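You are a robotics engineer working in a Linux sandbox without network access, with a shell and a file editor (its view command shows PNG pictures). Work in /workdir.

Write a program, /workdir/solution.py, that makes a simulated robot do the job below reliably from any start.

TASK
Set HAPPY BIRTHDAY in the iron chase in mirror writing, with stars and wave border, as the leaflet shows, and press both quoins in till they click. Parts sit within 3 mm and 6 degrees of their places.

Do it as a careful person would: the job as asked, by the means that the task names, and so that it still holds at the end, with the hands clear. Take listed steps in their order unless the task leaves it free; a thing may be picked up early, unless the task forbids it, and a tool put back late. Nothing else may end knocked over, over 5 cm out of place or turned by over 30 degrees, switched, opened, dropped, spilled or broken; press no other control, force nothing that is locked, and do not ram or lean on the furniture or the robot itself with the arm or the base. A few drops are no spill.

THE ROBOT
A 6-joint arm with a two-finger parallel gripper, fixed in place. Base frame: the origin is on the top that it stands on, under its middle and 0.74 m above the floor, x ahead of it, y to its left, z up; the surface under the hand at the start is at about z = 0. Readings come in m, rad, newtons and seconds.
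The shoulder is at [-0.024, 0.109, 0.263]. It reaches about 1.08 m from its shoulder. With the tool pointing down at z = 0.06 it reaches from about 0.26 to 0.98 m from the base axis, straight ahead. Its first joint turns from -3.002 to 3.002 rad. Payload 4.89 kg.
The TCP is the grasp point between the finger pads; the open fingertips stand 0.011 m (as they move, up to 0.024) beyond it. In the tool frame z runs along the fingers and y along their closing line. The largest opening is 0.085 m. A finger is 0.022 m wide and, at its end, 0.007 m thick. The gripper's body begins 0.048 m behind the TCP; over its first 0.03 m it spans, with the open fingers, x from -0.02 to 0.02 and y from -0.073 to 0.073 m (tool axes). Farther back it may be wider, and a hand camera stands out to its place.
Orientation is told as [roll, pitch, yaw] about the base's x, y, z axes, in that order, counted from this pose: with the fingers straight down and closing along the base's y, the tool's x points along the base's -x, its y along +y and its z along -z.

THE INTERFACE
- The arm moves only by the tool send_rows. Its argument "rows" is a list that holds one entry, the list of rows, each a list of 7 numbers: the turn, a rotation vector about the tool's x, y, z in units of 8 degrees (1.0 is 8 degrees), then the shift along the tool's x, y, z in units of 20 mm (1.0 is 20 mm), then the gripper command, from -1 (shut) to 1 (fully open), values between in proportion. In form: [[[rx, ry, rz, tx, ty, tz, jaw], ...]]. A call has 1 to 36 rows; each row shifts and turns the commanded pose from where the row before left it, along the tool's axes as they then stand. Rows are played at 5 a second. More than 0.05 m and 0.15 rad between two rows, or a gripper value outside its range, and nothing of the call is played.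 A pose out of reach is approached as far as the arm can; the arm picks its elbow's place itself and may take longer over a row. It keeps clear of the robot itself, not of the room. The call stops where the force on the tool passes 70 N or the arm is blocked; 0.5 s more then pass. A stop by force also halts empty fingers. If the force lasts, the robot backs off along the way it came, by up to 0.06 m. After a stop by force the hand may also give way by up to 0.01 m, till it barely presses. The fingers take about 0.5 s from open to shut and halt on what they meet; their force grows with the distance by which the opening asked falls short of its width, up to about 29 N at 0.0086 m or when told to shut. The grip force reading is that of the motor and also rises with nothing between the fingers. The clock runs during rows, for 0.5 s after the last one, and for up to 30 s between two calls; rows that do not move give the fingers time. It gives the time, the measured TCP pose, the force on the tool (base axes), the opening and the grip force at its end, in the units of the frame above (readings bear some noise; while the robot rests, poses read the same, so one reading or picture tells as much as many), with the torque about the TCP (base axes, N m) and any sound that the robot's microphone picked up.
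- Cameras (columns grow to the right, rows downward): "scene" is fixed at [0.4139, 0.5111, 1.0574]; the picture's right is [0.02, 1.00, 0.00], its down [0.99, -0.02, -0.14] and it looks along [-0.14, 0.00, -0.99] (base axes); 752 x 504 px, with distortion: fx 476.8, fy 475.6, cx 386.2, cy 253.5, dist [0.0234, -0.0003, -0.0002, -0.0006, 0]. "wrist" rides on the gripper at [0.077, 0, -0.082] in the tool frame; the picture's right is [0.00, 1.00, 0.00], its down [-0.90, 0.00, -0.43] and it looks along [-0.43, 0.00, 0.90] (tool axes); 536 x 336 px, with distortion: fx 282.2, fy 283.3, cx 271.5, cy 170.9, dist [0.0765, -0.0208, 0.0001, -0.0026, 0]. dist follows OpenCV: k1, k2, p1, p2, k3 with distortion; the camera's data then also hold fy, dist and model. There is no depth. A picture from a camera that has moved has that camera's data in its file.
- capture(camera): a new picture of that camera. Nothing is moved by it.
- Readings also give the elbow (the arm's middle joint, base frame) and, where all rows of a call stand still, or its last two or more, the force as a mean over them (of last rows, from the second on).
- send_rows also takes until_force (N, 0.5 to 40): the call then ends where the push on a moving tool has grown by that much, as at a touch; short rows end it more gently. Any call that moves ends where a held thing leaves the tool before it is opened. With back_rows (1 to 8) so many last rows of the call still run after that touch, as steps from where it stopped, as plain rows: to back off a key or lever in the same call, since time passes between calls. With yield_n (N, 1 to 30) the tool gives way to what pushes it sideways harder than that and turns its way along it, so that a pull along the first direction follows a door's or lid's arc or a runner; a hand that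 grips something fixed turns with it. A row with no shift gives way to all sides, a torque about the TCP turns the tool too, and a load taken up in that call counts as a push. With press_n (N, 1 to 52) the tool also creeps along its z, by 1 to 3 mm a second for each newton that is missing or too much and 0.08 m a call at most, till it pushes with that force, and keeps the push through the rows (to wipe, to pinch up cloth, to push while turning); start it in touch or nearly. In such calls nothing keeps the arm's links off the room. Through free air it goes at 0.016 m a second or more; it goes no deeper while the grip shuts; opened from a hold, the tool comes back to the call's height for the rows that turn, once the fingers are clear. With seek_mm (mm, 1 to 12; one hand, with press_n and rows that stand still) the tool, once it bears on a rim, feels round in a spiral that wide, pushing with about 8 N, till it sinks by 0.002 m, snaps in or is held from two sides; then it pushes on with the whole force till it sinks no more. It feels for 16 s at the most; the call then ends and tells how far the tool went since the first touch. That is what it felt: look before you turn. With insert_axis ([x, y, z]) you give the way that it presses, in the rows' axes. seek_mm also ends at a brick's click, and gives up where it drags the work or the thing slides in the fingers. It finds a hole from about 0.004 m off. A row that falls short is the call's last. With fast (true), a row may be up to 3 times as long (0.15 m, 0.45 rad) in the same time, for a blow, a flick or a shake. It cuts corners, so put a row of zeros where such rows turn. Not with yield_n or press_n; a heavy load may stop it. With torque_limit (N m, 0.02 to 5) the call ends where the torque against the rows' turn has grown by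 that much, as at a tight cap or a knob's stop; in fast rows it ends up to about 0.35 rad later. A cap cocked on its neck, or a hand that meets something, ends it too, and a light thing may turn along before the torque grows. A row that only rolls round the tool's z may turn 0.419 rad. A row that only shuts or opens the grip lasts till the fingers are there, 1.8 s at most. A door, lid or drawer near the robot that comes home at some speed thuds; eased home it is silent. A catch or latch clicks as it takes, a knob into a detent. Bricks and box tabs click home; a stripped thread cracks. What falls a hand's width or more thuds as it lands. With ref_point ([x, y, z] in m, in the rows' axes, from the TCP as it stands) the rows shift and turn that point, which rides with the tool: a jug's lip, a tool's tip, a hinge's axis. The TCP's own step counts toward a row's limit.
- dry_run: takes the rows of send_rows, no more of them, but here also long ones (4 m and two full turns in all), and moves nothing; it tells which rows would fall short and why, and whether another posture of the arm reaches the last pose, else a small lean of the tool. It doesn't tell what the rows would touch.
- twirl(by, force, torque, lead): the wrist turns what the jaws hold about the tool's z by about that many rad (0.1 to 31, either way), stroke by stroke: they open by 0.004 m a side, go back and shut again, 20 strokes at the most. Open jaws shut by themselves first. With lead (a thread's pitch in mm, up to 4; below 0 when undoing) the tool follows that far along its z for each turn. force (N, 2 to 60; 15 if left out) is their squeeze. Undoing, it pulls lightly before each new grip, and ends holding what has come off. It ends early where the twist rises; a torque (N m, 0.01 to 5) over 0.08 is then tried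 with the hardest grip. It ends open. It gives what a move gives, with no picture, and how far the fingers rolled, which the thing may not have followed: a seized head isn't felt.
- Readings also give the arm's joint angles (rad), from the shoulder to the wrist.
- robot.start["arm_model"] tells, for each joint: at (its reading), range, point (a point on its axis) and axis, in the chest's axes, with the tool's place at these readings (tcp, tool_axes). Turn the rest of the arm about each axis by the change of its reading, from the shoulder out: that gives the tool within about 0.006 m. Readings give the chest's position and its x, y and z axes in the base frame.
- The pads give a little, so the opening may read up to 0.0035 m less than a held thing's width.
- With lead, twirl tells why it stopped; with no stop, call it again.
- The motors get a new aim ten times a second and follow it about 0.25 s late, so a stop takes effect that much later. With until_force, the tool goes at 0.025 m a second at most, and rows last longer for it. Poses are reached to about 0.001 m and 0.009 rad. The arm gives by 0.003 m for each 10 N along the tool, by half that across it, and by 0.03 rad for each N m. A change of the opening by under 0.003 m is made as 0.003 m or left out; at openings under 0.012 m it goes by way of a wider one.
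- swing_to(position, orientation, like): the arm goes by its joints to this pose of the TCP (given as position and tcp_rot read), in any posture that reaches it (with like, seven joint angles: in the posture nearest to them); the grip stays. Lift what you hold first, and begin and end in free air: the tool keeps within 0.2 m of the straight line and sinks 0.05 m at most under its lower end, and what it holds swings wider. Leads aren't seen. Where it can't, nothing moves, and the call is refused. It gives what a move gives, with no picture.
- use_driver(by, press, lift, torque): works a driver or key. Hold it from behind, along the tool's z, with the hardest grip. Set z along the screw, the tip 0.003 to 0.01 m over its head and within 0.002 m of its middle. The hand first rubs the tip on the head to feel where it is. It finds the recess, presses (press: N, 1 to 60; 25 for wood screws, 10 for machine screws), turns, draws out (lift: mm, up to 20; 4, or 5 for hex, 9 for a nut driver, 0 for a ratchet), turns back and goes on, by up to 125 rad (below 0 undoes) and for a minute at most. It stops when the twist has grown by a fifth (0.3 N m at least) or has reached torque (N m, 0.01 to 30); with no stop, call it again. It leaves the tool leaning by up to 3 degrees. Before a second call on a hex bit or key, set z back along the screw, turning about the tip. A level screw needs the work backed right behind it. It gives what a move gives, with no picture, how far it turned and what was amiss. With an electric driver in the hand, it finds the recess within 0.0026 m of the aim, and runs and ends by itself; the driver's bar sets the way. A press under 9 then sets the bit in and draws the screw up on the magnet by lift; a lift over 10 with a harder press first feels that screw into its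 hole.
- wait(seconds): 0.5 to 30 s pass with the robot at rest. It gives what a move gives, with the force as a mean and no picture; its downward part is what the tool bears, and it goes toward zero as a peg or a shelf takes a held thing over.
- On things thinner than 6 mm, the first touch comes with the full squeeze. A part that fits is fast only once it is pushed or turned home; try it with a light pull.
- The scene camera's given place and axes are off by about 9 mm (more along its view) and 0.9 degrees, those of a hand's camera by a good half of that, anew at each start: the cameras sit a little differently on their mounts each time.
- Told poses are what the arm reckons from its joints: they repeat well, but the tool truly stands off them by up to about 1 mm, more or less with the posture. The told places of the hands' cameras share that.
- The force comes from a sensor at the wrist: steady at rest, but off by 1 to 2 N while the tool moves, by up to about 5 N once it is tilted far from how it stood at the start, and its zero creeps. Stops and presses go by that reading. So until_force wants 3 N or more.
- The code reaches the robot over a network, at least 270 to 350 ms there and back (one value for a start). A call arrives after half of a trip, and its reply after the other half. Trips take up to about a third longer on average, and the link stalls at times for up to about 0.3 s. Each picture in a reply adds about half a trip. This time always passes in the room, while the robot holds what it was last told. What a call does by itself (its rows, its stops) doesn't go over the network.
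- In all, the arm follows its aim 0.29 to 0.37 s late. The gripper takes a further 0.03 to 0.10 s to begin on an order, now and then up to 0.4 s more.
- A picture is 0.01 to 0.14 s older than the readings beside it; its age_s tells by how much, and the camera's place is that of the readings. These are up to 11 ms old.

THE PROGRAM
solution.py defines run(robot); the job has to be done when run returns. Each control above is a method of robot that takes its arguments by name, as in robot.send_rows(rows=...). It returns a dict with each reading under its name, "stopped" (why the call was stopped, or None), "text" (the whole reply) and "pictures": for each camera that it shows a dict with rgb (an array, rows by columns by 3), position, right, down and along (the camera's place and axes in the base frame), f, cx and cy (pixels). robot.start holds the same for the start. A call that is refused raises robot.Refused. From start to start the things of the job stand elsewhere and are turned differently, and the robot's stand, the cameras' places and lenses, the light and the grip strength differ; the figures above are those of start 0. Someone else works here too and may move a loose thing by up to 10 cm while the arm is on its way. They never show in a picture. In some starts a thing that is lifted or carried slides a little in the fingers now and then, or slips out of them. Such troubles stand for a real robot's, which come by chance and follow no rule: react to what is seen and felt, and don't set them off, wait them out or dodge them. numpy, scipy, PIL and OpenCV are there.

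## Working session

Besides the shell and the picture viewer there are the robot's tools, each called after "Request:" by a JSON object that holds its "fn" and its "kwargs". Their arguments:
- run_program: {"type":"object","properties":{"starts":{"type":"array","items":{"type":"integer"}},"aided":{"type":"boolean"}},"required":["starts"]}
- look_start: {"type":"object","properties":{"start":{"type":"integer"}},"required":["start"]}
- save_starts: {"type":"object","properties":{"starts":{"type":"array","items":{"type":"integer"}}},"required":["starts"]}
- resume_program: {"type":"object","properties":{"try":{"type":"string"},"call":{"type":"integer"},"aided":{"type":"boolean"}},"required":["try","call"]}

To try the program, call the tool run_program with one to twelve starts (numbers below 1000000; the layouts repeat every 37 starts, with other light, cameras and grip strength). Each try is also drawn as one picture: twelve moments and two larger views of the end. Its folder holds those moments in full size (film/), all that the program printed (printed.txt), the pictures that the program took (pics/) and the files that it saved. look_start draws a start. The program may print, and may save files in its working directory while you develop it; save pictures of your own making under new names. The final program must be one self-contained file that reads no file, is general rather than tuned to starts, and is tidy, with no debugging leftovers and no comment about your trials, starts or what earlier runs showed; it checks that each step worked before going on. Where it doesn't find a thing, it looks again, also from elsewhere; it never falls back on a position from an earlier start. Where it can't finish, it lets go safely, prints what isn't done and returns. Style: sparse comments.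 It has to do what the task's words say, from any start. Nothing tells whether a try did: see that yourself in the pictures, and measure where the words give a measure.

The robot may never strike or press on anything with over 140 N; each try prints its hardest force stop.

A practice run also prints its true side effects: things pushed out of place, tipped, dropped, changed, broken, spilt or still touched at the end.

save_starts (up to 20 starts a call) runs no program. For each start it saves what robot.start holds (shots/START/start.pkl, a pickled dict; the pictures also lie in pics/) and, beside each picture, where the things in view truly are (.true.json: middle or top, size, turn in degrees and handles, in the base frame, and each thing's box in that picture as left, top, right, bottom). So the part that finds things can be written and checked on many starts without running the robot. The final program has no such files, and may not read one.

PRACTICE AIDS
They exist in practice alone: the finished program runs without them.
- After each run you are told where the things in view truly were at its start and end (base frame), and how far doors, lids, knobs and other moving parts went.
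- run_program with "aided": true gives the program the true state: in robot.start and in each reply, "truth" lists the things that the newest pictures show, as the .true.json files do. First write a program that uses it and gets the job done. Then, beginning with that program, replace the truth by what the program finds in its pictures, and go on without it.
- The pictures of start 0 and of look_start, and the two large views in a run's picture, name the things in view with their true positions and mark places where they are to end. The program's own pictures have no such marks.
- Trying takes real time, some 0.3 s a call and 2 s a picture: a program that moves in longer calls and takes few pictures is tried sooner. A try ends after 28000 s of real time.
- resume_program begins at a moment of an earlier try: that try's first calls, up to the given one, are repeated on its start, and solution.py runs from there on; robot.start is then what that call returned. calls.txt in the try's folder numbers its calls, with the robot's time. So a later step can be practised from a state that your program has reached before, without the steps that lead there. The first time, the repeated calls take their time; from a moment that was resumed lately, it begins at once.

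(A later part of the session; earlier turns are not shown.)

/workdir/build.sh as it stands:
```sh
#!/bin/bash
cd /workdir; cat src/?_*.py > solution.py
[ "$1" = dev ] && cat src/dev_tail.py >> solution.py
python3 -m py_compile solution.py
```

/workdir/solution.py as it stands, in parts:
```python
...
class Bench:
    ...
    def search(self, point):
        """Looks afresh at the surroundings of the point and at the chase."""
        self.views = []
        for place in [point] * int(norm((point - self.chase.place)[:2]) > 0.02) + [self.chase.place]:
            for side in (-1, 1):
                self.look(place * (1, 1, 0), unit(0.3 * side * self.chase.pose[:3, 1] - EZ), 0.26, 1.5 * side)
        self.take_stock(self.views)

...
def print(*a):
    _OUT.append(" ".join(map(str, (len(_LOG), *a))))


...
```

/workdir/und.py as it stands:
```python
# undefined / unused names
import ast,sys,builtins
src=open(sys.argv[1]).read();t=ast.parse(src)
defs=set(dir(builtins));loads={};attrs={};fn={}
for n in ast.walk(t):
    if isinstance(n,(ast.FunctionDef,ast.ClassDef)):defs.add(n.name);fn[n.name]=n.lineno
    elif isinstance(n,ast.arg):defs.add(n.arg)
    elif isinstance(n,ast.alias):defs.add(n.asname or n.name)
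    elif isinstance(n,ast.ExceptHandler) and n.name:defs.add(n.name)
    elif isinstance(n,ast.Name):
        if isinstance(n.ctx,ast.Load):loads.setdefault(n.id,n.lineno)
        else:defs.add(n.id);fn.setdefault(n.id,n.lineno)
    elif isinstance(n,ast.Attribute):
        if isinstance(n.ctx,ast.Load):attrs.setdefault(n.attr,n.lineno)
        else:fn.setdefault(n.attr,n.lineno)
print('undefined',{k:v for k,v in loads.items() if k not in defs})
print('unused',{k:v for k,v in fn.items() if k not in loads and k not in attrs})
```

View /workdir/v/m.png

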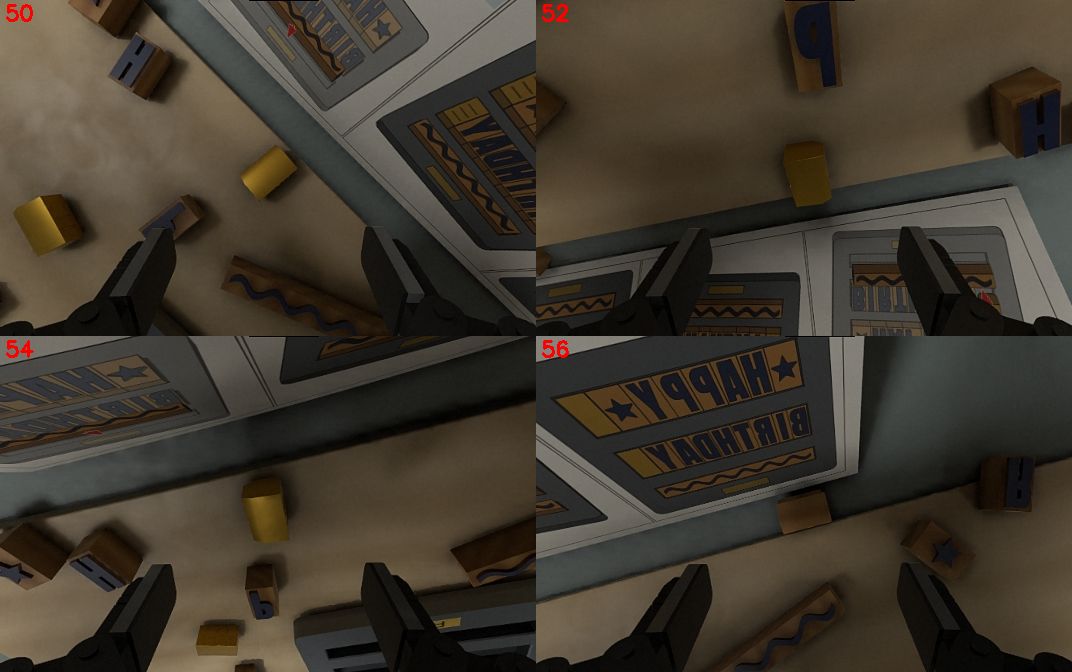

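```bash
cd /workdir && cat src/a_base.py src/b_arm.py
```

```text
"""Sets HAPPY BIRTHDAY in the chase, with stars and wave border, and locks it with both quoins."""
from functools import cache, cached_property
from heapq import merge
from itertools import islice

import cv2
import numpy as np
from scipy.ndimage import gaussian_filter1d, map_coordinates, minimum_filter1d
from scipy.spatial.transform import Rotation

MM = 1e-3
DEG = np.pi / 180
EX, EY, EZ = np.eye(3)
DOWN = np.diag([-1.0, 1.0, -1.0])
inv = np.linalg.inv
norm = np.linalg.norm

BOARD_HALF = np.array([370, 145, 4.5]) * MM
CHASE_HALF = np.array([100.6, 84, 9.5]) * MM
LEAFLET_SLOPE = 60 * DEG
TRAVEL_FLOOR = 0.05


class Trouble(Exception):
    """A step did not work out."""


def turn(axis, angle):
    return Rotation.from_rotvec(np.asarray(axis, float) * angle).as_matrix()


def pose(R=np.eye(3), p=(0, 0, 0)):
    T = np.eye(4)
    T[:3, :3], T[:3, 3] = R, p
    return T


HALF_TURN = pose(turn(EZ, np.pi))


def shifted(T, d):
    return pose(T[:3, :3], T[:3, 3] + d)


def twist(x):
    return pose(Rotation.from_rotvec(x[:3]).as_matrix(), x[3:])


def untwist(T):
    return np.r_[Rotation.from_matrix(T[:3, :3]).as_rotvec(), T[:3, 3]]


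def apply(T, P):
    return np.asarray(P) @ T[:3, :3].T + T[:3, 3]


def unit(v):
    return v / np.maximum(norm(v, axis=-1, keepdims=True), 1e-12)


def align(a, b):
    """The least rotation that takes direction a to direction b."""
    axis = np.cross(a + 1e-9 * EX, b)
    return turn(unit(axis), np.arctan2(norm(axis), a @ b))


def lattice(*axes):
    return np.stack(np.meshgrid(*axes, indexing="ij"), -1).reshape(-1, len(axes))


def corners(half):
    return lattice(*[(-h, h) for h in half])


def box(low, high, frame=np.eye(4)):
    """A box as the pose of its middle and its half sizes."""
    return frame @ pose(p=np.add(low, high) / 2), np.subtract(high, low) / 2


def box_distance(body, P):
    T, half = body
    d = np.abs((P - T[:3, 3]) @ T[:3, :3]) - half
    return norm(np.maximum(d, 0), axis=-1) + np.minimum(d.max(-1), 0)


def fingertip(opening):
    """How far the fingertips stand beyond the TCP."""
    return np.sqrt(0.0575 ** 2 - (opening / 2 - 0.0057) ** 2) - 0.033


def hand_balls(opening):
    """The hand as balls (x, y, z, radius) in the tool frame; the camera comes last."""
    y, z = opening / 2 / MM, fingertip(opening) / MM
    finger = np.vstack([
        lattice(np.linspace(-11, 11, 5), (y, y + 7), (z, z - 6), (0,)),
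        lattice((-7.5, 0, 7.5), (y + 3.5,), z - np.array([4, 10, 16, 23, 30]), (3.7,)),
        *[lattice((-7.5, 0, 7.5), (y + 2.8 + back / 2,), (z - back,), (3.7,)) for back in (9, 16, 23, 30, 37)],
        lattice((-7, 7), (y + 9,), (z - 37,), (7,)),
        lattice((-12, 12), (y + 8,), (z - 46,), (8,)),
        lattice((-8, 8), (y + 25,), (z - 51,), (8,)),
        lattice((-6, 6), (y / 2 + 43,), (z / 2 - 61,), (9,)),
        lattice((-6, 6), (60,), (-73 - y / 3,), (10,)),
        lattice((-8, 8), (y / 2 + 14,), (z / 2 - 62,), (13,))])
    body = np.vstack([
        lattice((0,), (-22, 0, 22), (-78,), (24,)),
        lattice((0,), (0,), (-115, -145, -175, -205), (43,)),
        lattice((-43,), (-7, 7), (-90, -108), (13,)),
        [(55, 0, -108, 12), (82, 0, -93, 25)]])
    return np.vstack([finger, finger * (1, -1, 1, 1), body]) * MM


class Kinematics:
    """Closed-form model of the arm in its elbow-up posture."""

    WRIST, FOREARM, UPPER_ARM = np.s_[:7], np.s_[4:14], np.s_[14:22]
    RADII = np.array([54, 60] + [50] * 5 + [46] * 4 + [58] * 3 + [62] * 8 + [22] * 10 + [93] * 2 + [53] * 2) * MM

    def __init__(self, start):
        model = start["arm_model"]
        point, side = np.array(model["point"]), np.array(model["axis"][1])
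        tool_z = np.array(model["tool_axes"])[2]
        self.origin = start["chest position"] + point[0]
        self.upper = norm(np.cross(point[3] - point[1], side))
        self.fore = norm(np.cross(point[4] - point[3], side))
        self.offset = (point[6] - point[0]) @ side
        self.neck = norm(np.cross(point[5] - point[6], tool_z))
        self.hand = (model["tcp"] - point[5]) @ tool_z
        self.limits = np.delete(model["range"], 2, 0) + [
            (0.1, -0.1), (0.1, -0.1), (0.25, -0.1), (0.1, -0.1), (3.4, -0.3), (0.06, -0.06)]

    def solve(self, T):
        """Joint angles, whether they are allowed, and the links as balls, for a stack of poses."""
        z = T[:, :3, 2]
        wrist = T[:, :3, 3] - self.hand * z - self.origin
        reach = np.hypot(wrist[:, 0], wrist[:, 1])
        q1 = np.arctan2(wrist[:, 1], wrist[:, 0]) - np.arcsin(np.minimum(self.offset / reach, 1))
        ahead = np.c_[np.cos(q1), np.sin(q1), 0 * q1]
        side = np.cross(EZ, ahead)
        neck = unit(np.cross(side, z))
        knuckle = wrist + self.neck * neck - self.offset * side
        r, h = (knuckle * ahead).sum(1), knuckle[:, 2]
        bend = (r * r + h * h - self.upper ** 2 - self.fore ** 2) / (2 * self.upper * self.fore)
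        q3 = np.arccos(np.clip(bend, -1, 1))
        q2 = np.arctan2(r, h) - np.arctan2(self.fore * np.sin(q3), self.upper + self.fore * np.cos(q3))
        q4 = q2 + q3 - np.arctan2(neck[:, 2], -(neck * ahead).sum(1))
        q5 = np.arccos(np.clip((side * z).sum(1), -1, 1))
        q6 = np.arctan2(-(T[:, :3, 1] * neck).sum(1), (T[:, :3, 0] * neck).sum(1))
        q = np.c_[q1, q2, q3, q4, q5, q6]
        allowed = ((q > self.limits[:, 0]) & (q < self.limits[:, 1])).all(1) & (r > 0.08)
        elbow = self.upper * (ahead * np.sin(q2)[:, None] + EZ * np.cos(q2)[:, None])
        links = [wrist, wrist - 0.02 * z, wrist + 0.05 * neck]
        links += [knuckle + s * side for s in (self.offset, 0.09, 0.04, -0.01)]
        links += [knuckle + s * (elbow - knuckle) for s in (0.15, 0.35, 0.55, 0.75, 0.88, 1)]
        links += [elbow + 0.07 * side] + [s * elbow + 0.145 * side for s in (0, 0.2, 0.4, 0.6, 0.7, 0.8, 0.9, 1)]
        links += [elbow + 0.205 * side + 0.04 * (ahead * np.cos(a) + EZ * np.sin(a)) for a in np.arange(10) * 36 * DEG]
        links += [s * elbow + 0.149 * side for s in (0.89, 0.97)]
        links += [s * elbow + 0.184 * side + 0.022 * unit(np.cross(side, elbow)) for s in (0.875, 1)]
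        return q, allowed, np.stack(links, 1) + self.origin

    def forward(self, q):
        """The tool's poses for a stack of joint angles."""
        q1, q2, q3, q4, q5, q6 = q.T[..., None]
        ahead = EX * np.cos(q1) + EY * np.sin(q1)
        side = np.cross(EZ, ahead)
        knuckle = sum(length * (ahead * np.sin(a) + EZ * np.cos(a)) for length, a in ((self.upper, q2), (self.fore, q2 + q3)))
        neck = EZ * np.sin(q2 + q3 - q4) - ahead * np.cos(q2 + q3 - q4)
        z = side * np.cos(q5) + np.cross(neck, side) * np.sin(q5)
        x = neck * np.cos(q6) + np.cross(z, neck) * np.sin(q6)
        T = np.tile(np.eye(4), (len(q), 1, 1))
        T[:, :3] = np.stack([x, np.cross(z, x), z, self.origin + knuckle + self.offset * side - self.neck * neck + self.hand * z], -1)
        return T

    def with_last_joint(self, T, q6):
        now = self.solve(T)[0][:, 5]
        return T @ np.array([pose(turn(EZ, a)) for a in q6 - now])


class Arm:
    """Moves the hand, and keeps it and the links off the stand and the boxes in self.room."""

    STAND = [box((-0.13, -0.226, 0), (0.156, 0.116, 0.106)), box((-0.125, -0.217, 0), (-0.051, -0.143, 1))]

    def __init__(self, robot):
        self.robot, self.state = robot, robot.start
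        self.model = Kinematics(robot.start)
        self.aim = self.tool
        self.jaw = self.opening
        self.load = np.zeros((0, 4))
        self.room, self.shunned, self.clicks = [], [], 0

    @property
    def tool(self):
        return pose(Rotation.from_euler("xyz", self.state["tcp_rot"]).as_matrix() @ DOWN, self.state["position"])

    @property
    def opening(self):
        return self.state["opening"]

    @property
    def give(self):
        """How far the force on the tool bends it away from its commanded place."""
        R = self.tool[:3, :3]
        return R @ (self.state["force"] @ R * (0.15, 0.15, 0.3)) * MM

    def follow(self, path, jaw=None, **options):
        """Plays the poses as rows; gives the reason for a stop, or None."""
        if jaw is not None:
            self.jaw = jaw
        command = float(np.clip(self.jaw / 0.0425 - 1, -1, 1))
        for i in range(0, len(path), 36):
            chain = [self.aim, *path[i:i + 36]]
            steps = [untwist(inv(a) @ b) for a, b in zip(chain, chain[1:])]
            rows = [[*map(float, s[:3] / (8 * DEG)), *map(float, s[3:] / 0.02), command] for s in steps]
            self.state = self.robot.send_rows(rows=[rows], **options)
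            self.clicks += any(sound in str(self.state.get("heard")) for sound in ("snap", "click"))
            stopped = self.state["stopped"] or ("out of reach" if "out of reach" in self.state["text"] else None)
            if stopped and "row's line" in stopped:
                self.aim = self.nearest_on(chain)
            elif stopped:
                self.aim = self.tool
            else:
                self.aim = shifted(self.tool, -self.give) if "press_n" in options else chain[-1]
            if "leant on" in self.state["text"]:
                self.room[1:] = [(T, half + 0.004) for T, half in self.room[1:]]
                stopped = "the arm was blocked"
            if stopped:
                return stopped
        return None

    def nearest_on(self, chain):
        here, spots = self.tool[:3, 3], []
        for a, b in zip(chain, chain[1:]):
            d = b[:3, 3] - a[:3, 3]
            spots.append(shifted(a, d * np.clip((here - a[:3, 3]) @ d / max(d @ d, 1e-12), 0, 1)))
        return min(spots, key=lambda T: norm(T[:3, 3] - here))

    @staticmethod
    def line(start, end, step=0.03):
        spin = Rotation.from_matrix(start[:3, :3].T @ end[:3, :3]).as_rotvec()
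        d = end[:3, 3] - start[:3, 3]
        n = int(max(norm(d) / step, norm(spin) / 0.13)) + 1
        return [pose(start[:3, :3] @ turn(spin, s), start[:3, 3] + d * s) for s in np.arange(1, n + 1) / n]

    def move(self, goal, step=0.03, jaw=None, **options):
        return self.follow(self.line(self.aim, goal, step), jaw, **options)

    def grip(self, opening):
        self.follow([self.aim] * 2, opening)

    def clearance(self, poses, opening, boxes=(), floor=0.0, load=None):
        """The least gap of hand, load and links to their surroundings for each pose; -1 out of reach."""
        poses, model = np.asarray(poses), self.model
        q, allowed, links = model.solve(poses)
        balls = hand_balls(opening) if load is None else np.vstack([load, hand_balls(opening)])
        gap = np.full(len(poses), -1.0)
        if not allowed.any():
            return gap
        poses, q, links = poses[allowed], q[allowed], links[allowed]
        hand = balls[:, :3] @ poses[:, :3, :3].transpose(0, 2, 1) + poses[:, None, :3, 3]
        P, radius = np.concatenate([hand, links], 1), np.r_[balls[:, 3], model.RADII]
        gaps = [(P[..., 2] - radius).min(1) - floor]
        low, high = P.min(0) - radius[:, None] - 0.03, P.max(0) + radius[:, None] + 0.03
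        for T, half in [*self.STAND, *self.room, *boxes]:
            extent = np.abs(T[:3, :3]) @ half
            near = ((low < T[:3, 3] + extent) & (high > T[:3, 3] - extent)).all(1)
            if near.any():
                gaps.append((box_distance((T, half), P[:, near]) - radius[near]).min(1))
        end = np.s_[len(balls) - 13:len(balls) + model.WRIST.stop]
        gaps.append((norm(P[:, :end.stop, :2] - model.origin[:2], axis=-1) - radius[:end.stop]).min(1) - 0.07)
        for mine, others in ((np.s_[len(balls) - 1:len(balls)], model.FOREARM), (end, model.UPPER_ARM)):
            apart = norm(P[:, mine, None] - links[:, None, others], axis=-1) - radius[mine, None] - model.RADII[others]
            gaps.append(apart.min((1, 2)))
        gaps += [0.2 * (norm(q - failed, axis=1) - 0.08) for failed in self.shunned]
        gap[allowed] = np.min(gaps, 0)
        return gap

    def shun(self, T):
        """Keeps later plans away from a pose that did not work out."""
        self.shunned.append(self.model.solve(T[None])[0][0])

    def sweep(self, start, end):
        """A path round the base on which the last joint turns evenly and so stays in its range."""
        q6 = self.model.solve(np.array([start, end]))[0][:, 5]
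        a, b = (T[:3, 3] - self.model.origin * (1, 1, 0) for T in (start, end))
        tilt = Rotation.from_matrix(align(start[:3, 2], end[:3, 2])).as_rotvec()
        n = int(max(norm(b - a) / 0.04, np.hypot(norm(tilt), q6[1] - q6[0]) / 0.13)) + 1
        while True:
            s = np.arange(n + 1)[:, None] / n
            places = a + (b - a) * s
            places[:, :2] = unit(places[:, :2]) * (norm(a[:2]) * (1 - s) + norm(b[:2]) * s) + self.model.origin[:2]
            path = np.array([pose(turn(tilt, t) @ start[:3, :3], p) for t, p in zip(s, places)])
            path = self.model.with_last_joint(path, q6[0] + (q6[1] - q6[0]) * s[:, 0])
            steps = np.array([untwist(inv(p) @ q) for p, q in zip(path, path[1:])])
            excess = max(norm(steps[:, :3], axis=1).max() / 0.145, norm(steps[:, 3:], axis=1).max() / 0.045)
            if excess < 1 or n > 200:
                return list(path[1:])
            n = int(n * min(excess, 2)) + 1

    def swing(self, a, b):
        """A path on which all joints turn evenly."""
        n = int(np.abs(b - a) @ (1, 1, 1, 1, 1, 1) / 0.14 + np.abs(b - a) @ (1, 0.9, 0.5, 0.3, 0.3, 0) / 0.06) + 1
        return list(self.model.forward(np.linspace(a, b, n + 1)[1:]))

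    def explore(self, goal, passable):
        """Grows trees of joint angles from both ends till they meet; gives the shortened path, or None."""
        chance, ends = np.random.default_rng(len(self.shunned)), self.model.solve(np.array([self.aim, goal]))[0]
        low, high = np.clip([ends.min(0) - 0.7, ends.max(0) + 0.7], *self.model.limits.T)
        trees, straight = [[[q]] for q in ends], np.linspace(self.aim[:3, 3], goal[:3, 3], 30)

        def linked(a, b):
            path = np.array([self.model.forward(a[None])[0], *self.swing(a, b)])
            close = norm((path[:, None, :3, 3] - straight) / leeway, axis=-1).min(1).max() < 1
            return close and np.abs(np.diff(self.model.solve(path)[0], axis=0)).max() < 0.2 and passable(path)

        def nearest(tree, q):
            return min(tree, key=lambda branch: norm(branch[-1] - q))

        for k in range(900 if len(self.load) else 500):
            wish, leeway = chance.uniform(low, high), np.inf
            if len(self.load):  # a load stays low and near the straight line
                T, leeway = self.model.forward(wish[None]), np.array([1, 1, 0.5]) * (0.1 + 0.0005 * k)
                T[0, :3, 3] = chance.choice(straight) + chance.uniform((-0.7, -0.7, 0), 0.7) * leeway
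                wish = self.model.solve(T)[0][0]
            branch = nearest(trees[k % 2], wish)
            q = branch[-1] + (wish - branch[-1]) * min(chance.uniform(0.1, 0.8) / norm(wish - branch[-1]), 1)
            if not linked(branch[-1], q):
                continue
            trees[k % 2].append([*branch, q])
            head, tail = (nearest(tree, q) for tree in trees)
            if linked(head[-1], tail[-1]):
                stops, path = head + tail[::-1], []
                while len(stops) > 1:
                    far = next((i for i in range(len(stops) - 1, 1, -1) if linked(stops[0], stops[i])), 1)
                    path, stops = path + self.swing(stops[0], stops[far]), stops[far:]
                return path
        return None

    def route(self, goal, boxes=()):
        opening = max(self.opening, self.jaw)
        needed = min(0.008, self.clearance([goal], opening, boxes, TRAVEL_FLOOR, self.load)[0] - 0.001)

        def passable(path):
            """Free all along, or getting freer and freer from a tight start."""
            gap = self.clearance(path, opening, boxes, TRAVEL_FLOOR, self.load)
            return gap[-1] > -1 and (gap > np.minimum(np.maximum.accumulate(gap) - 0.0005, needed)).all()

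        if needed > -1:
            for rise in (0, 0.015, 0.04, 0.09):
                stops = [self.aim, *[shifted(T, EZ * rise) for T in (self.aim, goal) if rise], goal]
                path = [T for a, b in zip(stops, stops[1:]) for T in self.sweep(a, b)]
                if passable([self.aim, *path]):
                    return path
            path = self.explore(goal, passable)
            if path:
                return path
        self.shun(goal)
        raise Trouble("no free path")

    def travel(self, goal, boxes=(), jaw=None):
        """Goes through free air; there the commanded pose is the measured one, whatever earlier pushes left."""
        if jaw is not None:
            self.jaw = jaw
        for _ in range(3):
            path = [self.aim, *self.route(goal, boxes)]
            stopped = self.follow(path[1:])
            if stopped:
                if "left the tool" not in stopped:
                    self.back_out(path)
                raise Trouble(stopped)
            miss = untwist(inv(self.aim) @ self.tool)
            if norm(miss[3:]) < 0.003:
                self.aim = self.aim @ twist(0.15 * miss)
                return
            self.follow([self.aim] * 2)
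            self.aim = self.tool
        raise Trouble("the arm fell short")

    def back_out(self, path):
        """Goes a little way back along a path on which the arm was stopped."""
        k = np.argmin([norm(untwist(inv(T) @ self.tool) * (0.3, 0.3, 0.3, 1, 1, 1)) for T in path])
        self.shun(path[min(k + 1, len(path) - 1)])
        self.follow(self.line(self.aim, path[max(k - 1, 0)]) + path[max(k - 3, 0):max(k - 1, 0)][::-1])

    def effort(self, poses):
        """Roughly the seconds that it takes to get to each pose."""
        q = self.model.solve(np.array([self.aim, *poses]))[0]
        return (np.abs(q[1:] - q[0]) * (2, 1, 1, 1.2, 1.2, 1.4)).max(1)
```

```bash
cd /workdir && cat src/g_plan.py; cat src/d_bench.py
```

```text
HOVER = 0.055


class Slot:
    """A part's place in the chase's frame."""

    def __init__(self, kind, channel, x):
        self.kind, self.channel = kind, channel
        self.seat = pose(p=(x, CHANNELS[channel][:, 1].mean(), FLOOR + kind.half[2]))

    def holds(self, T):
        """Whether a part at the pose T sits in this place."""
        miss = untwist(inv(self.seat) @ T)
        return norm(miss[3:]) < 0.005 and norm(miss[:3] * (0.55, 1, 1)) < 6 * DEG and displacement(self.kind.half, T, self.seat) < 0.007


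def forme():
    """The slots in the order of work. In mirror writing each line begins at the right."""
    slots, quoins, end = [], [], CHANNELS[0][:, 0].max()
    for channel, line in enumerate(("*HAPPY*", "BIRTHDAY")):
        edge = end
        for letter in line:
            slots.append(Slot(TYPE[letter], channel, edge - TYPE[letter].half[0]))
            edge -= 2 * TYPE[letter].half[0]
        quoins.append(Slot(QUOIN, channel, (edge - end) / 2))
    return slots + [Slot(WAVE, 2, 0)] + quoins


class Grasp:
    """A tool pose in the part's frame, with the part's width between the fingers; askew, it takes the corners."""

    def __init__(self, tool, width, margin=0.006, askew=False):
        self.tool, self.width, self.opening, self.askew = tool, width, width + 2 * margin, askew


def hover(T):
    """The pose from which open fingers come beside a part: from above, or from behind if it is a tall one."""
    raised = np.array(T)
    raised[..., :3, 3] += HOVER * np.where(T[..., 2:3, 3] > 0.055, -T[..., :3, 2], unit(EZ - T[..., 2:3, 1] * T[..., :3, 1]))
    return raised


def as_balls(half, T):
    P = lattice(*[np.linspace(-h, h, int(h / 0.012) + 2) for h in half])
    return np.c_[apply(T, P), np.zeros(len(P))]


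def displacement(half, a, b):
    return norm(apply(a, corners(half)) - apply(b, corners(half)), axis=1).max()


def headroom(part, tools, width, up):
    """How far the hand stays above the part's lowest point when that direction of the part is up."""
    balls = hand_balls(width)
    heights = (up @ tools[:, :3, :3]) @ balls[:, :3].T + (tools[:, :3, 3] @ up)[:, None] - balls[:, 3]
    return heights.min(1) + np.abs(up) @ part.half


def one_per_turn(poses, costs):
    """The index of the cheapest pose of each orientation, the cheapest first; infinite costs are left out."""
    best = {}
    for k in np.argsort(costs)[:np.isfinite(costs).sum()]:
        best.setdefault(poses[k][:3, :3].tobytes(), k)
    return list(best.values())


def turns_to_upright(kind, up):
    if up[2] or (kind is WAVE and up[1]):
        return 0 if up[2] > 0 else 2
    return 1


@cache
def grasps(kind, axis):
    """Tool poses that close along the axis and cover enough of the part, with a cost for each."""
    low, high = np.r_[-kind.half[:2], kind.flank.min() if axis == 0 else -kind.half[2]], np.r_[kind.half[:2], kind.flank.max()]
    face = lattice(*[(0,) if k == axis else np.arange(low[k] + 0.001, high[k], 0.002) for k in range(3)])
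    tips = lattice(*[(0,) if k == axis else np.linspace(-h - 0.002, h + 0.002, 19) for k, h in enumerate(kind.half)])
    y, tools, costs = np.eye(3)[axis], [], []
    for angle in np.arange(0, 360, 10) * DEG:
        z = turn(y, angle) @ np.roll(y, 1)
        x = np.cross(y, z)
        offset = face - tips[:, None]
        covered = (np.abs(offset @ x) < 0.011) & (np.abs(offset @ z + 0.015) < 0.015)
        area = covered.sum(1) * 4
        lever = norm(covered @ face, axis=1) / np.maximum(covered.sum(1), 1)
        for k in np.flatnonzero((area > 55) & (lever < 0.068)):
            T = pose(np.c_[x, y, z], tips[k] - z * fingertip(2 * kind.half[axis]))
            tools += [T, T @ HALF_TURN]
            costs += [300 / min(area[k], 260) + lever[k] / 0.03 + 2 * (lever[k] > 0.036) + (axis == 2) * 0.5] * 2
    return np.array(tools), np.array(costs)


class Planner:
    """Chooses how to take a part, and where to put it down if it cannot go straight into the chase."""

    def __init__(self, bench):
        self.bench, self.arm = bench, bench.arm

    def obstacles(self, part):
        return [self.bench.board.box, *self.bench.chase.bars, *self.bench.boxes(part)]

    def room_for(self, tools, grasp, boxes):
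        """The hand's least clearance while it comes down to the poses and shuts."""
        gap = self.arm.clearance(tools, grasp.width, boxes)
        for share in (0, 0.3, 1):
            free = gap > 0
            if free.any():
                raised = tools[free] + share * (hover(tools[free]) - tools[free])
                gap[free] = np.minimum(gap[free], self.arm.clearance(raised, grasp.opening, boxes))
        return gap

    def setting_grasps(self, kind, slot):
        """Grasps from above that leave the part's right side free and can reach the slot, if one is given."""
        width, found = 2 * kind.half[1], []
        for pitch in np.array([0, -10, 10, -20, 20]) * DEG:
            tip = np.array([0 if kind is WAVE else kind.half[0] - 0.013, 0, kind.half[2] - 0.0095 + 0.011 * abs(pitch)])
            for roll in (0, np.pi):
                R = turn(EY, pitch) @ turn(EZ, roll) @ DOWN
                tool = pose(R, tip - R[:, 2] * fingertip(width))
                put = self.bench.chase.pose @ slot.seat @ tool if slot else None
                if not slot or self.arm.clearance([put, hover(put)], width).min() > 0.002:
                    found += [Grasp(tool, width, margin) for margin in (0.006, 0.003)]
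            if found:
                break
        return found

    def setting_grasp(self, part, slot):
        """The best grasp that takes the part straight to the slot, or None; a part may count as turned round."""
        options = []
        for T in part.equal_poses:
            for grasp in self.setting_grasps(part.kind, slot):
                ends = np.array([T, self.bench.chase.pose @ slot.seat]) @ grasp.tool
                if self.room_for(ends[:1], grasp, self.obstacles(part))[0] > 0.002:
                    roll = np.ptp(self.arm.model.solve(ends)[0][:, 5])
                    options.append((self.arm.effort(ends)[0] + roll + 10 * (grasp.opening < grasp.width + 0.01), grasp, T))
        if not options:
            return None
        _, grasp, part.pose = min(options, key=lambda option: option[0])
        return grasp

    def pickups(self, part, T, up, skew):
        """For each direction the best grasp that takes the part at the pose T and can land it with its axis up upward."""
        options = []
        for axis in range(3):
            width = 2 * part.half @ np.abs(turn(up, skew)[:, axis])
            if up[axis] or abs(T[2, axis]) > 0.6 or width > 0.06:
                continue
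            tools, costs = grasps(part.kind, axis)
            tools = pose(turn(up, skew)) @ tools
            lean, landing_lean = -tools[:, :3, 2] @ T[2, :3], -tools[:, :3, 2] @ up
            keep = (lean > 0.3) & (landing_lean > 0.3)
            tools, costs = tools[keep], (costs + 2 * (1 - lean) + 2 * (1 - landing_lean))[keep]
            above = headroom(part, tools, width, up)
            keep = (above > 0.002) & (headroom(part, tools, width, T[2, :3]) > 0.0015)
            tools, costs, above = tools[keep], costs[keep], above[keep]
            if not keep.any():
                continue
            for margin in (0.006, 0.003):
                taken, jaws = T @ tools, Grasp(None, width, margin)
                gap = self.room_for(taken, jaws, self.obstacles(part))
                gap[self.arm.clearance(taken, jaws.opening, [(T, part.half)]) < 0.001] = 0
                gap[self.arm.clearance(hover(taken), jaws.opening, [(T, part.half)]) < 0.008] = 0
                total = costs + 0.1 * self.arm.effort(taken) + (margin < 0.006)
                total += np.maximum(0.004 - gap, 0) / 0.002 + np.maximum(0.004 - above, 0) / 0.002
                options += [(total[k], Grasp(tools[k], width, margin, skew != 0)) for k in np.flatnonzero(gap > 0.0015)]
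        return [options[k][1] for k in one_per_turn([grasp.tool for _, grasp in options], [c for c, _ in options])]

    def landings(self, part, up):
        """Free, level places for the part with its axis up upward, with a cost for each."""
        bench = self.bench
        spots = lattice(np.arange(-0.3, 0.35, 0.03), np.arange(-0.3, 0.11, 0.03), (0,))
        places = apply(bench.board.pose, spots)
        turns = np.array([turn(EZ, a) @ align(up, EZ) for a in np.arange(0, 360, 30) * DEG])
        reach = norm(places[:, :2] - self.arm.model.origin[:2], axis=1)
        levels = bench.level(places)
        poses = np.array([resting(part.kind, R, p, level) for p, level in zip(places, levels) for R in turns])
        cost = np.repeat(3 * norm(places - bench.chase.place, axis=1) + 20 * (reach - 0.58) ** 2 + (levels == 0), len(turns))
        halo = as_balls((part.half + 0.015) * (up == 0), np.eye(4))[:, :3]
        P = halo @ poses[:, :3, :3].transpose(0, 2, 1) + poses[:, None, :3, 3]
        level = bench.level(P)
        P[..., 2] = 0.015
        gap = np.min([box_distance(body, P).min(1) for body in [bench.chase.box, *bench.boxes(part), *self.arm.STAND]], 0)
        keep = (np.ptp(level, axis=1) == 0) & (gap > 0.012)
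        return poses[keep], (cost + np.maximum(0.04 - gap, 0) / 0.015)[keep]

    def transfers(self, part, T, up, slot, skew=0):
        """Yields grasps, each with a pose in which it can put the part down; an upright part can be set from there."""
        options = self.pickups(part, T, up, skew)
        if not options:
            return
        boxes, (poses, cost) = self.obstacles(part), self.landings(part, up)
        if up[2] > 0:
            free = np.zeros(len(poses), bool)
            for grasp in self.setting_grasps(part.kind, slot)[::2]:
                taken = poses @ grasp.tool
                free |= (self.room_for(taken, grasp, boxes) > 0.005) & (self.arm.clearance(hover(taken), grasp.opening) > 0.02)
            poses, cost = poses[free], cost[free]
        for grasp in options if len(poses) else ():
            put = poses @ grasp.tool
            good = self.arm.clearance(hover(put), grasp.opening, boxes, 0.02) > 0.012
            good &= self.arm.clearance(put, grasp.width, boxes) > 0.0015
            good &= self.arm.clearance(put, grasp.width + 0.008, boxes) > 0.0015
            q = self.arm.model.solve(np.array([T @ grasp.tool, *put]))[0]
            total = cost + 0.2 * np.abs(q[1:] - q[0]).max(1) + 2 * np.maximum(np.abs(q[1:, 5]) - 2.6, 0)
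            for k in one_per_turn(poses, np.where(good, total, np.inf))[::2]:
                if self.arm.clearance([hover(put[k])], grasp.opening, [(poses[k], part.half)]) > 0.009:
                    yield grasp, poses[k]

    def transfer(self, part, slot, T=None, moves=4):
        """The first grasp and landing of a way to get the part upright and free to be set; None if there is none."""
        T = part.pose if T is None else T
        now = Part(part.kind, T).up
        turns = turns_to_upright(part.kind, now)
        ups = [[EZ], [EZ], [EX, -EX]][turns]
        for up in ups + [now] * (0 < turns < moves):
            for grasp, landing in islice(self.transfers(part, T, up, slot), 10):
                if up[2] > 0 or self.transfer(part, slot, landing, turns_to_upright(part.kind, up)):
                    return grasp, landing
        return None

    def fetch(self, part, slot):
        """A grasp askew to the part's sides, with a landing, for a part that the hand cannot face squarely."""
        skews = np.array([12, -12, 24, -24, 36, -36, 45, -45]) * DEG
        return next((plan for skew in skews for plan in self.transfers(part, part.pose, part.up, slot, skew)), None)

    def pushers(self, part, way):
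        """Tool poses in which the shut fingertips stand a little behind the part, the most upright first."""
        reach, drop = np.abs(np.array([way, EZ]) @ part.pose[:3, :3]) @ part.half
        side, bottom = np.cross(EZ, way), part.place[2] - drop
        heading = turn(EZ, np.arctan2(way[1], way[0])) @ DOWN
        leans = sorted(lattice(*[np.arange(-60, 61, 15)] * 2) * DEG, key=norm)
        turns = np.array([turn(way, a) @ turn(side, b) @ turn(EZ, k * np.pi / 2) @ heading for a, b in leans for k in range(4)])
        tips = lattice((-0.011, 0.011), (-0.007, 0.007), (fingertip(0),)) @ turns.transpose(0, 2, 1)
        places = (part.place - way * (reach + 0.008)) * (1, 1, 0) - (tips.mean(1) @ side)[:, None] * side
        places -= (tips @ way).max(1)[:, None] * way + tips[..., 2].min(1)[:, None] * EZ
        heights = [bottom + h for h in (0.004, 0.008, 0.012) if h < 2 * drop - 0.004]
        return np.array([pose(R, p + EZ * h) for R, p in zip(turns, places) for h in heights])

    def strokes(self, part, way):
        """Yields the free pushes along the way, the shortest first, as length, way and first pose of the tool."""
        boxes, body = self.obstacles(part), as_balls(part.half - 0.002, part.pose)[:, :3]
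        tools = self.pushers(part, way)
        tools = tools[self.room_for(tools, Grasp(None, 0, 0), [part.box, *boxes]) > 0.002]
        for cm in range(38):
            d = way * cm / 100
            gap = min(box_distance(other, body + d).min() for other in boxes + self.arm.room + self.arm.STAND)
            if not len(tools) or gap < -0.001 or self.bench.level(part.place + d) != self.bench.level(part.place):
                return
            tools = tools[self.arm.clearance(pose(p=d + way * 0.008) @ tools, 0, boxes) > 0.002]
            if len(tools) and cm in (3, 5, 8, 12, 16, 21, 26, 31, 37):
                yield cm / 100, way, tools[0]

    def shove(self, part, slot):
        """The ends of a push that leaves the part lying flat where it can be taken, or None."""
        R = part.pose[:3, :3]
        axes = np.argsort(-np.abs(R[2]).round(2), kind="stable")[1:]
        ways = [self.strokes(part, unit(R[:, k] * (s, s, 0))) for k in axes for s in (1, -1)]
        for length, way, tool in merge(*ways, key=lambda stroke: stroke[0]):
            if self.transfer(part, slot, part.laid(part.place + way * (length - 0.015), self.bench.level(part.place))):
                return tool, shifted(tool, way * (length + 0.008))
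        return None


CHANNELS = [rectangle(-78.5, 78.5, *span) * MM for span in ((27.4, 62.3), (-24.4, 10.6), (-59.3, -40.4))]
LABEL = rectangle(-25.2, 25.2, -78.4, -67) * MM
DEPTH = 10.5 * MM
FLOOR = CHASE_HALF[2] - DEPTH


class Board(Body):
    OUTLINE = Outline.of_box(BOARD_HALF, 0.008)

    def __init__(self, T, views=()):
        super().__init__(T, BOARD_HALF, views)
        self.flat = True

    def terms(self, view, reach, boxes):
        return [edge_terms(view, np.clip(view.warmth, -0.2, 1.2), self.OUTLINE, self.pose, reach, 0.15, boxes)]

    def refit(self):
        """Fits from several places along the board, since its ends are few of its edges."""
        fits = [Board(self.pose @ pose(p=EX * x), self.views).fit((20, 20, 12, 8, 5, 3)) for x in np.arange(-0.1, 0.11, 0.02)]
        self.pose = max(fits, key=lambda fit: fit.support).pose


class Leaflet(Body):
    """y runs up the sheet, which leans back beside the board."""

    OUTLINE = Outline.of_figures([rectangle(-0.21, 0.21, -0.15, 0.15)], 0, 0.008)

    def __init__(self, board, x=0.0, views=()):
        foot = board @ pose(turn(EX, LEAFLET_SLOPE), (x, 0.173, 0.005 - BOARD_HALF[2]))
        super().__init__(foot @ pose(p=(0, 0.15, 0)), np.array([0.21, 0.15, 0]), views)
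        self.flat = True

    def terms(self, view, reach, boxes):
        return [edge_terms(view, view.light, self.OUTLINE, self.pose, reach, 0.08, boxes)]

    @property
    def box(self):
        side, front = (0.003, 0.001) if self.edges > 0.3 else (0.05, 0.003)
        return box(-self.half - (side, 0, 0.1), self.half + (side, 0.005, front), self.pose)


class Chase(Body):
    """x runs along the channels and y away from the foot."""

    OUTLINE = Outline.of_box(CHASE_HALF, 0.004)
    LABEL = Outline.of_figures([LABEL], CHASE_HALF[2], 0.003)
    RIMS = Outline.of_figures(CHANNELS, CHASE_HALF[2], 0.004, sunk=True)

    def __init__(self, T, views):
        super().__init__(T, CHASE_HALF, views)

    def terms(self, view, reach, boxes):
        return [edge_terms(view, view.green, self.LABEL, self.pose, reach, 0.03, boxes),
                edge_terms(view, view.light, self.OUTLINE, self.pose, reach, 0.04, boxes, signed=False),
                edge_terms(view, view.light, self.RIMS, self.pose, reach, 0.04, boxes, signed=False)]

    def ends_seen(self, boxes):
        """The share found of the edges across the channels, which alone fix the place along them."""
        found = np.zeros(0)
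        for view in self.views:
            for _, weight, J in self.terms(view, 2, boxes):
                found = np.r_[found, weight[np.abs(unit(J[:, 3:6]) @ self.pose[:3, 1]) < 0.01]]
        return found.sum() / max(len(found), 10)

    @property
    def bars(self):
        """The floor and the bars round the channels as boxes."""
        x, y, z = CHASE_HALF
        end = CHANNELS[0][:, 0].max()
        edges = np.unique([-y, y, *np.concatenate(CHANNELS)[:, 1]]).reshape(-1, 2)
        spans = [(-x, x, *edge) for edge in edges] + [(-x, -end, -y, y), (end, x, -y, y)]
        return [box(-CHASE_HALF, (x, y, FLOOR), self.pose)] + [
            box((x0, y0, -z), (x1, y1, z), self.pose) for x0, x1, y0, y1 in spans]


def grid(x, y, step):
    xs, ys = np.arange(*x, step), np.arange(*y, step)
    return lattice(xs, ys, (0,)).reshape(len(xs), len(ys), 3)


def pattern_search(layers, step, size, angles):
    """For each angle the best score and cell; layers pair a map with a pattern as a function of x and y."""
    square, found = grid(*[(-size, size + step / 2)] * 2, step), []
    for angle in angles:
        x, y, _ = np.moveaxis(square @ turn(EZ, angle), -1, 0)
        score = sum(cv2.filter2D(np.float32(image), -1, np.float32(pattern(x, y)), borderType=cv2.BORDER_CONSTANT)
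                    for image, pattern in layers)
        found.append((score.max(), angle, np.unravel_index(score.argmax(), score.shape)))
    return sorted(found, reverse=True)


def find_board(views, near=None):
    """The board's rough pose: x points away from the robot, y toward the leaflet."""
    step = 0.006
    P = grid((-0.8, 1.2), (-1.2, 1.2), step) + EZ * 2 * BOARD_HALF[2]
    hue, reach = mosaic(views, "hue", P), norm(P, axis=-1)
    bench = np.nanpercentile(hue[:, (reach > 0.3) & (reach < 0.9) & (P[..., 0] > 0)], 15)
    wood = mean_seen(np.clip((hue - bench - 0.25) / 0.05, -1, 1))
    if near:
        wood *= box_distance(near, P) < 0.15

    def pattern(x, y):
        outside = np.maximum(np.abs(x) - BOARD_HALF[0], np.abs(y) - BOARD_HALF[1])
        return np.clip(-outside / step, -1, 1) * (np.abs(outside) < 0.04)

    _, angle, cell = pattern_search([(wood, pattern)], step, 0.48, np.arange(0, 180, 2) * DEG)[0]
    backward = turn(EZ, angle)[:, 0] @ P[cell] < 0
    return pose(turn(EZ, angle + np.pi * backward), P[cell] - EZ * BOARD_HALF[2])


def find_leaflet(views, board):
    fits = [Leaflet(board, x, views).fit((10, 8, 5, 3, 2)) for x in np.arange(-0.06, 0.07, 0.012)]
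    best = max(fits, key=lambda fit: fit.support)
    return best if best.edges > 0.3 else Leaflet(board)


def room_boxes(board, leaflet, margin=0.0):
    """The leaflet, the shelf and the walls, widened by the margin."""
    bench = board @ pose(p=-EZ * BOARD_HALF[2])
    boxes = [leaflet.box, box((-2, 0.077, 0.536), (1, 0.5, 0.563), bench),
             box((-2, 0.39, 0), (1, 0.6, 1), bench), box((0.62, -1, 0), (0.8, 1, 1), bench)]
    return [(T, half + margin * norm(T[:2, :3], axis=0)) for T, half in boxes]


def learn_colours(views, optics, board):
    on_board = apply(board, grid((-0.33, 0.33), (-0.11, 0.11), 0.01))
    on_bench = apply(board, grid((-0.2, 0.45), (-0.3, -0.19), 0.01))
    optics.board = np.nanpercentile(mosaic(views, "hue", on_board), 65)
    optics.board_green = np.nanmedian(mosaic(views, "green", on_board))
    optics.bench = np.nanmedian(mosaic(views, "hue", on_bench))


def find_chase(views, board, boxes=()):
    step = 0.002
    P = apply(board, grid((-0.4, 0.4), (-0.34, 0.16), step) + EZ * (BOARD_HALF[2] + 2 * CHASE_HALF[2]))
    yellow = mean_seen(mosaic(views, "green", P))
    yellow = np.clip((yellow - np.median(yellow)) / 0.15, 0, 1)
    cold = np.clip(2 - 3 * mean_seen(mosaic(views, "warmth", P)), -1, 1)

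    def inside(x, y, figure, margin=0.0):
        (x0, y0), (x1, y1) = figure.min(0) - margin, figure.max(0) + margin
        return 1.0 * ((x > x0) & (x < x1) & (y > y0) & (y < y1))

    def label(x, y):
        return 4 * (3 * inside(x, y, LABEL) - inside(x, y, LABEL, 0.008))

    def iron(x, y):
        return 0.1 * (inside(x, y, corners(CHASE_HALF[:2])) - inside(x, y, LABEL))

    found = pattern_search([(yellow, label), (cold, iron)], step, 0.134, np.arange(0, 360, 3) * DEG)
    fits = []
    for _, angle, cell in found[:5]:
        start = pose(board[:3, :3] @ turn(EZ, angle), P[cell] - EZ * CHASE_HALF[2])
        fits.append(Chase(start, views).fit((8, 8, 6, 4, 3, 2), [0.05] * 3 + [0.01, 0.01, 0.004], boxes=boxes))
    return max(fits, key=lambda fit: fit.edges)
```

```bash
cd /workdir && ./build.sh && python3 und.py solution.py; wc -l solution.py; grep -n -E "pickle|open\(|truth|log\(|#" solution.py; awk 'length>140' solution.py | wc -l; cp solution.py /tmp/final_041.py; python3 - <<'E'
import numpy as np,os,re
used={int(re.search(r'start(\d+)',d).group(1)) for d in os.listdir('runs') if 'start' in d}|{int(d) for d in os.listdir('shots') if d.isdigit()}
r=np.random.default_rng(12);S=[int(37*r.integers(100,20000)+l) for l in r.permutation(37)]
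assert not used&set(S)
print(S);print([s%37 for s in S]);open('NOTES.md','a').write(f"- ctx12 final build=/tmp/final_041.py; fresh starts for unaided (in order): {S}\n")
E
```

```text
undefined {}
unused {'run': 2095, 'lettering': 435, '_': 363}
2102 solution.py
320:            if len(self.load):  # a load stays low and near the straight line
409:        logs = np.log(self.smoothed() + 5)
817:# Width of each block (mm), then the figures of its mirrored face (0.1 mm); holes run clockwise.
0
[651824, 226961, 51062, 637359, 693402, 248090, 481739, 127947, 645402, 628206, 304191, 581629, 165214, 717406, 587584, 604473, 490854, 39352, 577141, 527257, 151955, 634982, 102619, 297377, 565975, 574086, 18580, 189864, 699964, 418867, 103166, 256130, 445583, 5698, 312225, 189322, 242193]
[32, 3, 2, 34, 22, 5, 36, 1, 11, 20, 14, 26, 9, 13, 24, 4, 12, 21, 15, 7, 33, 25, 18, 8, 23, 31, 6, 17, 35, 27, 10, 16, 29, 0, 19, 30, 28]
```

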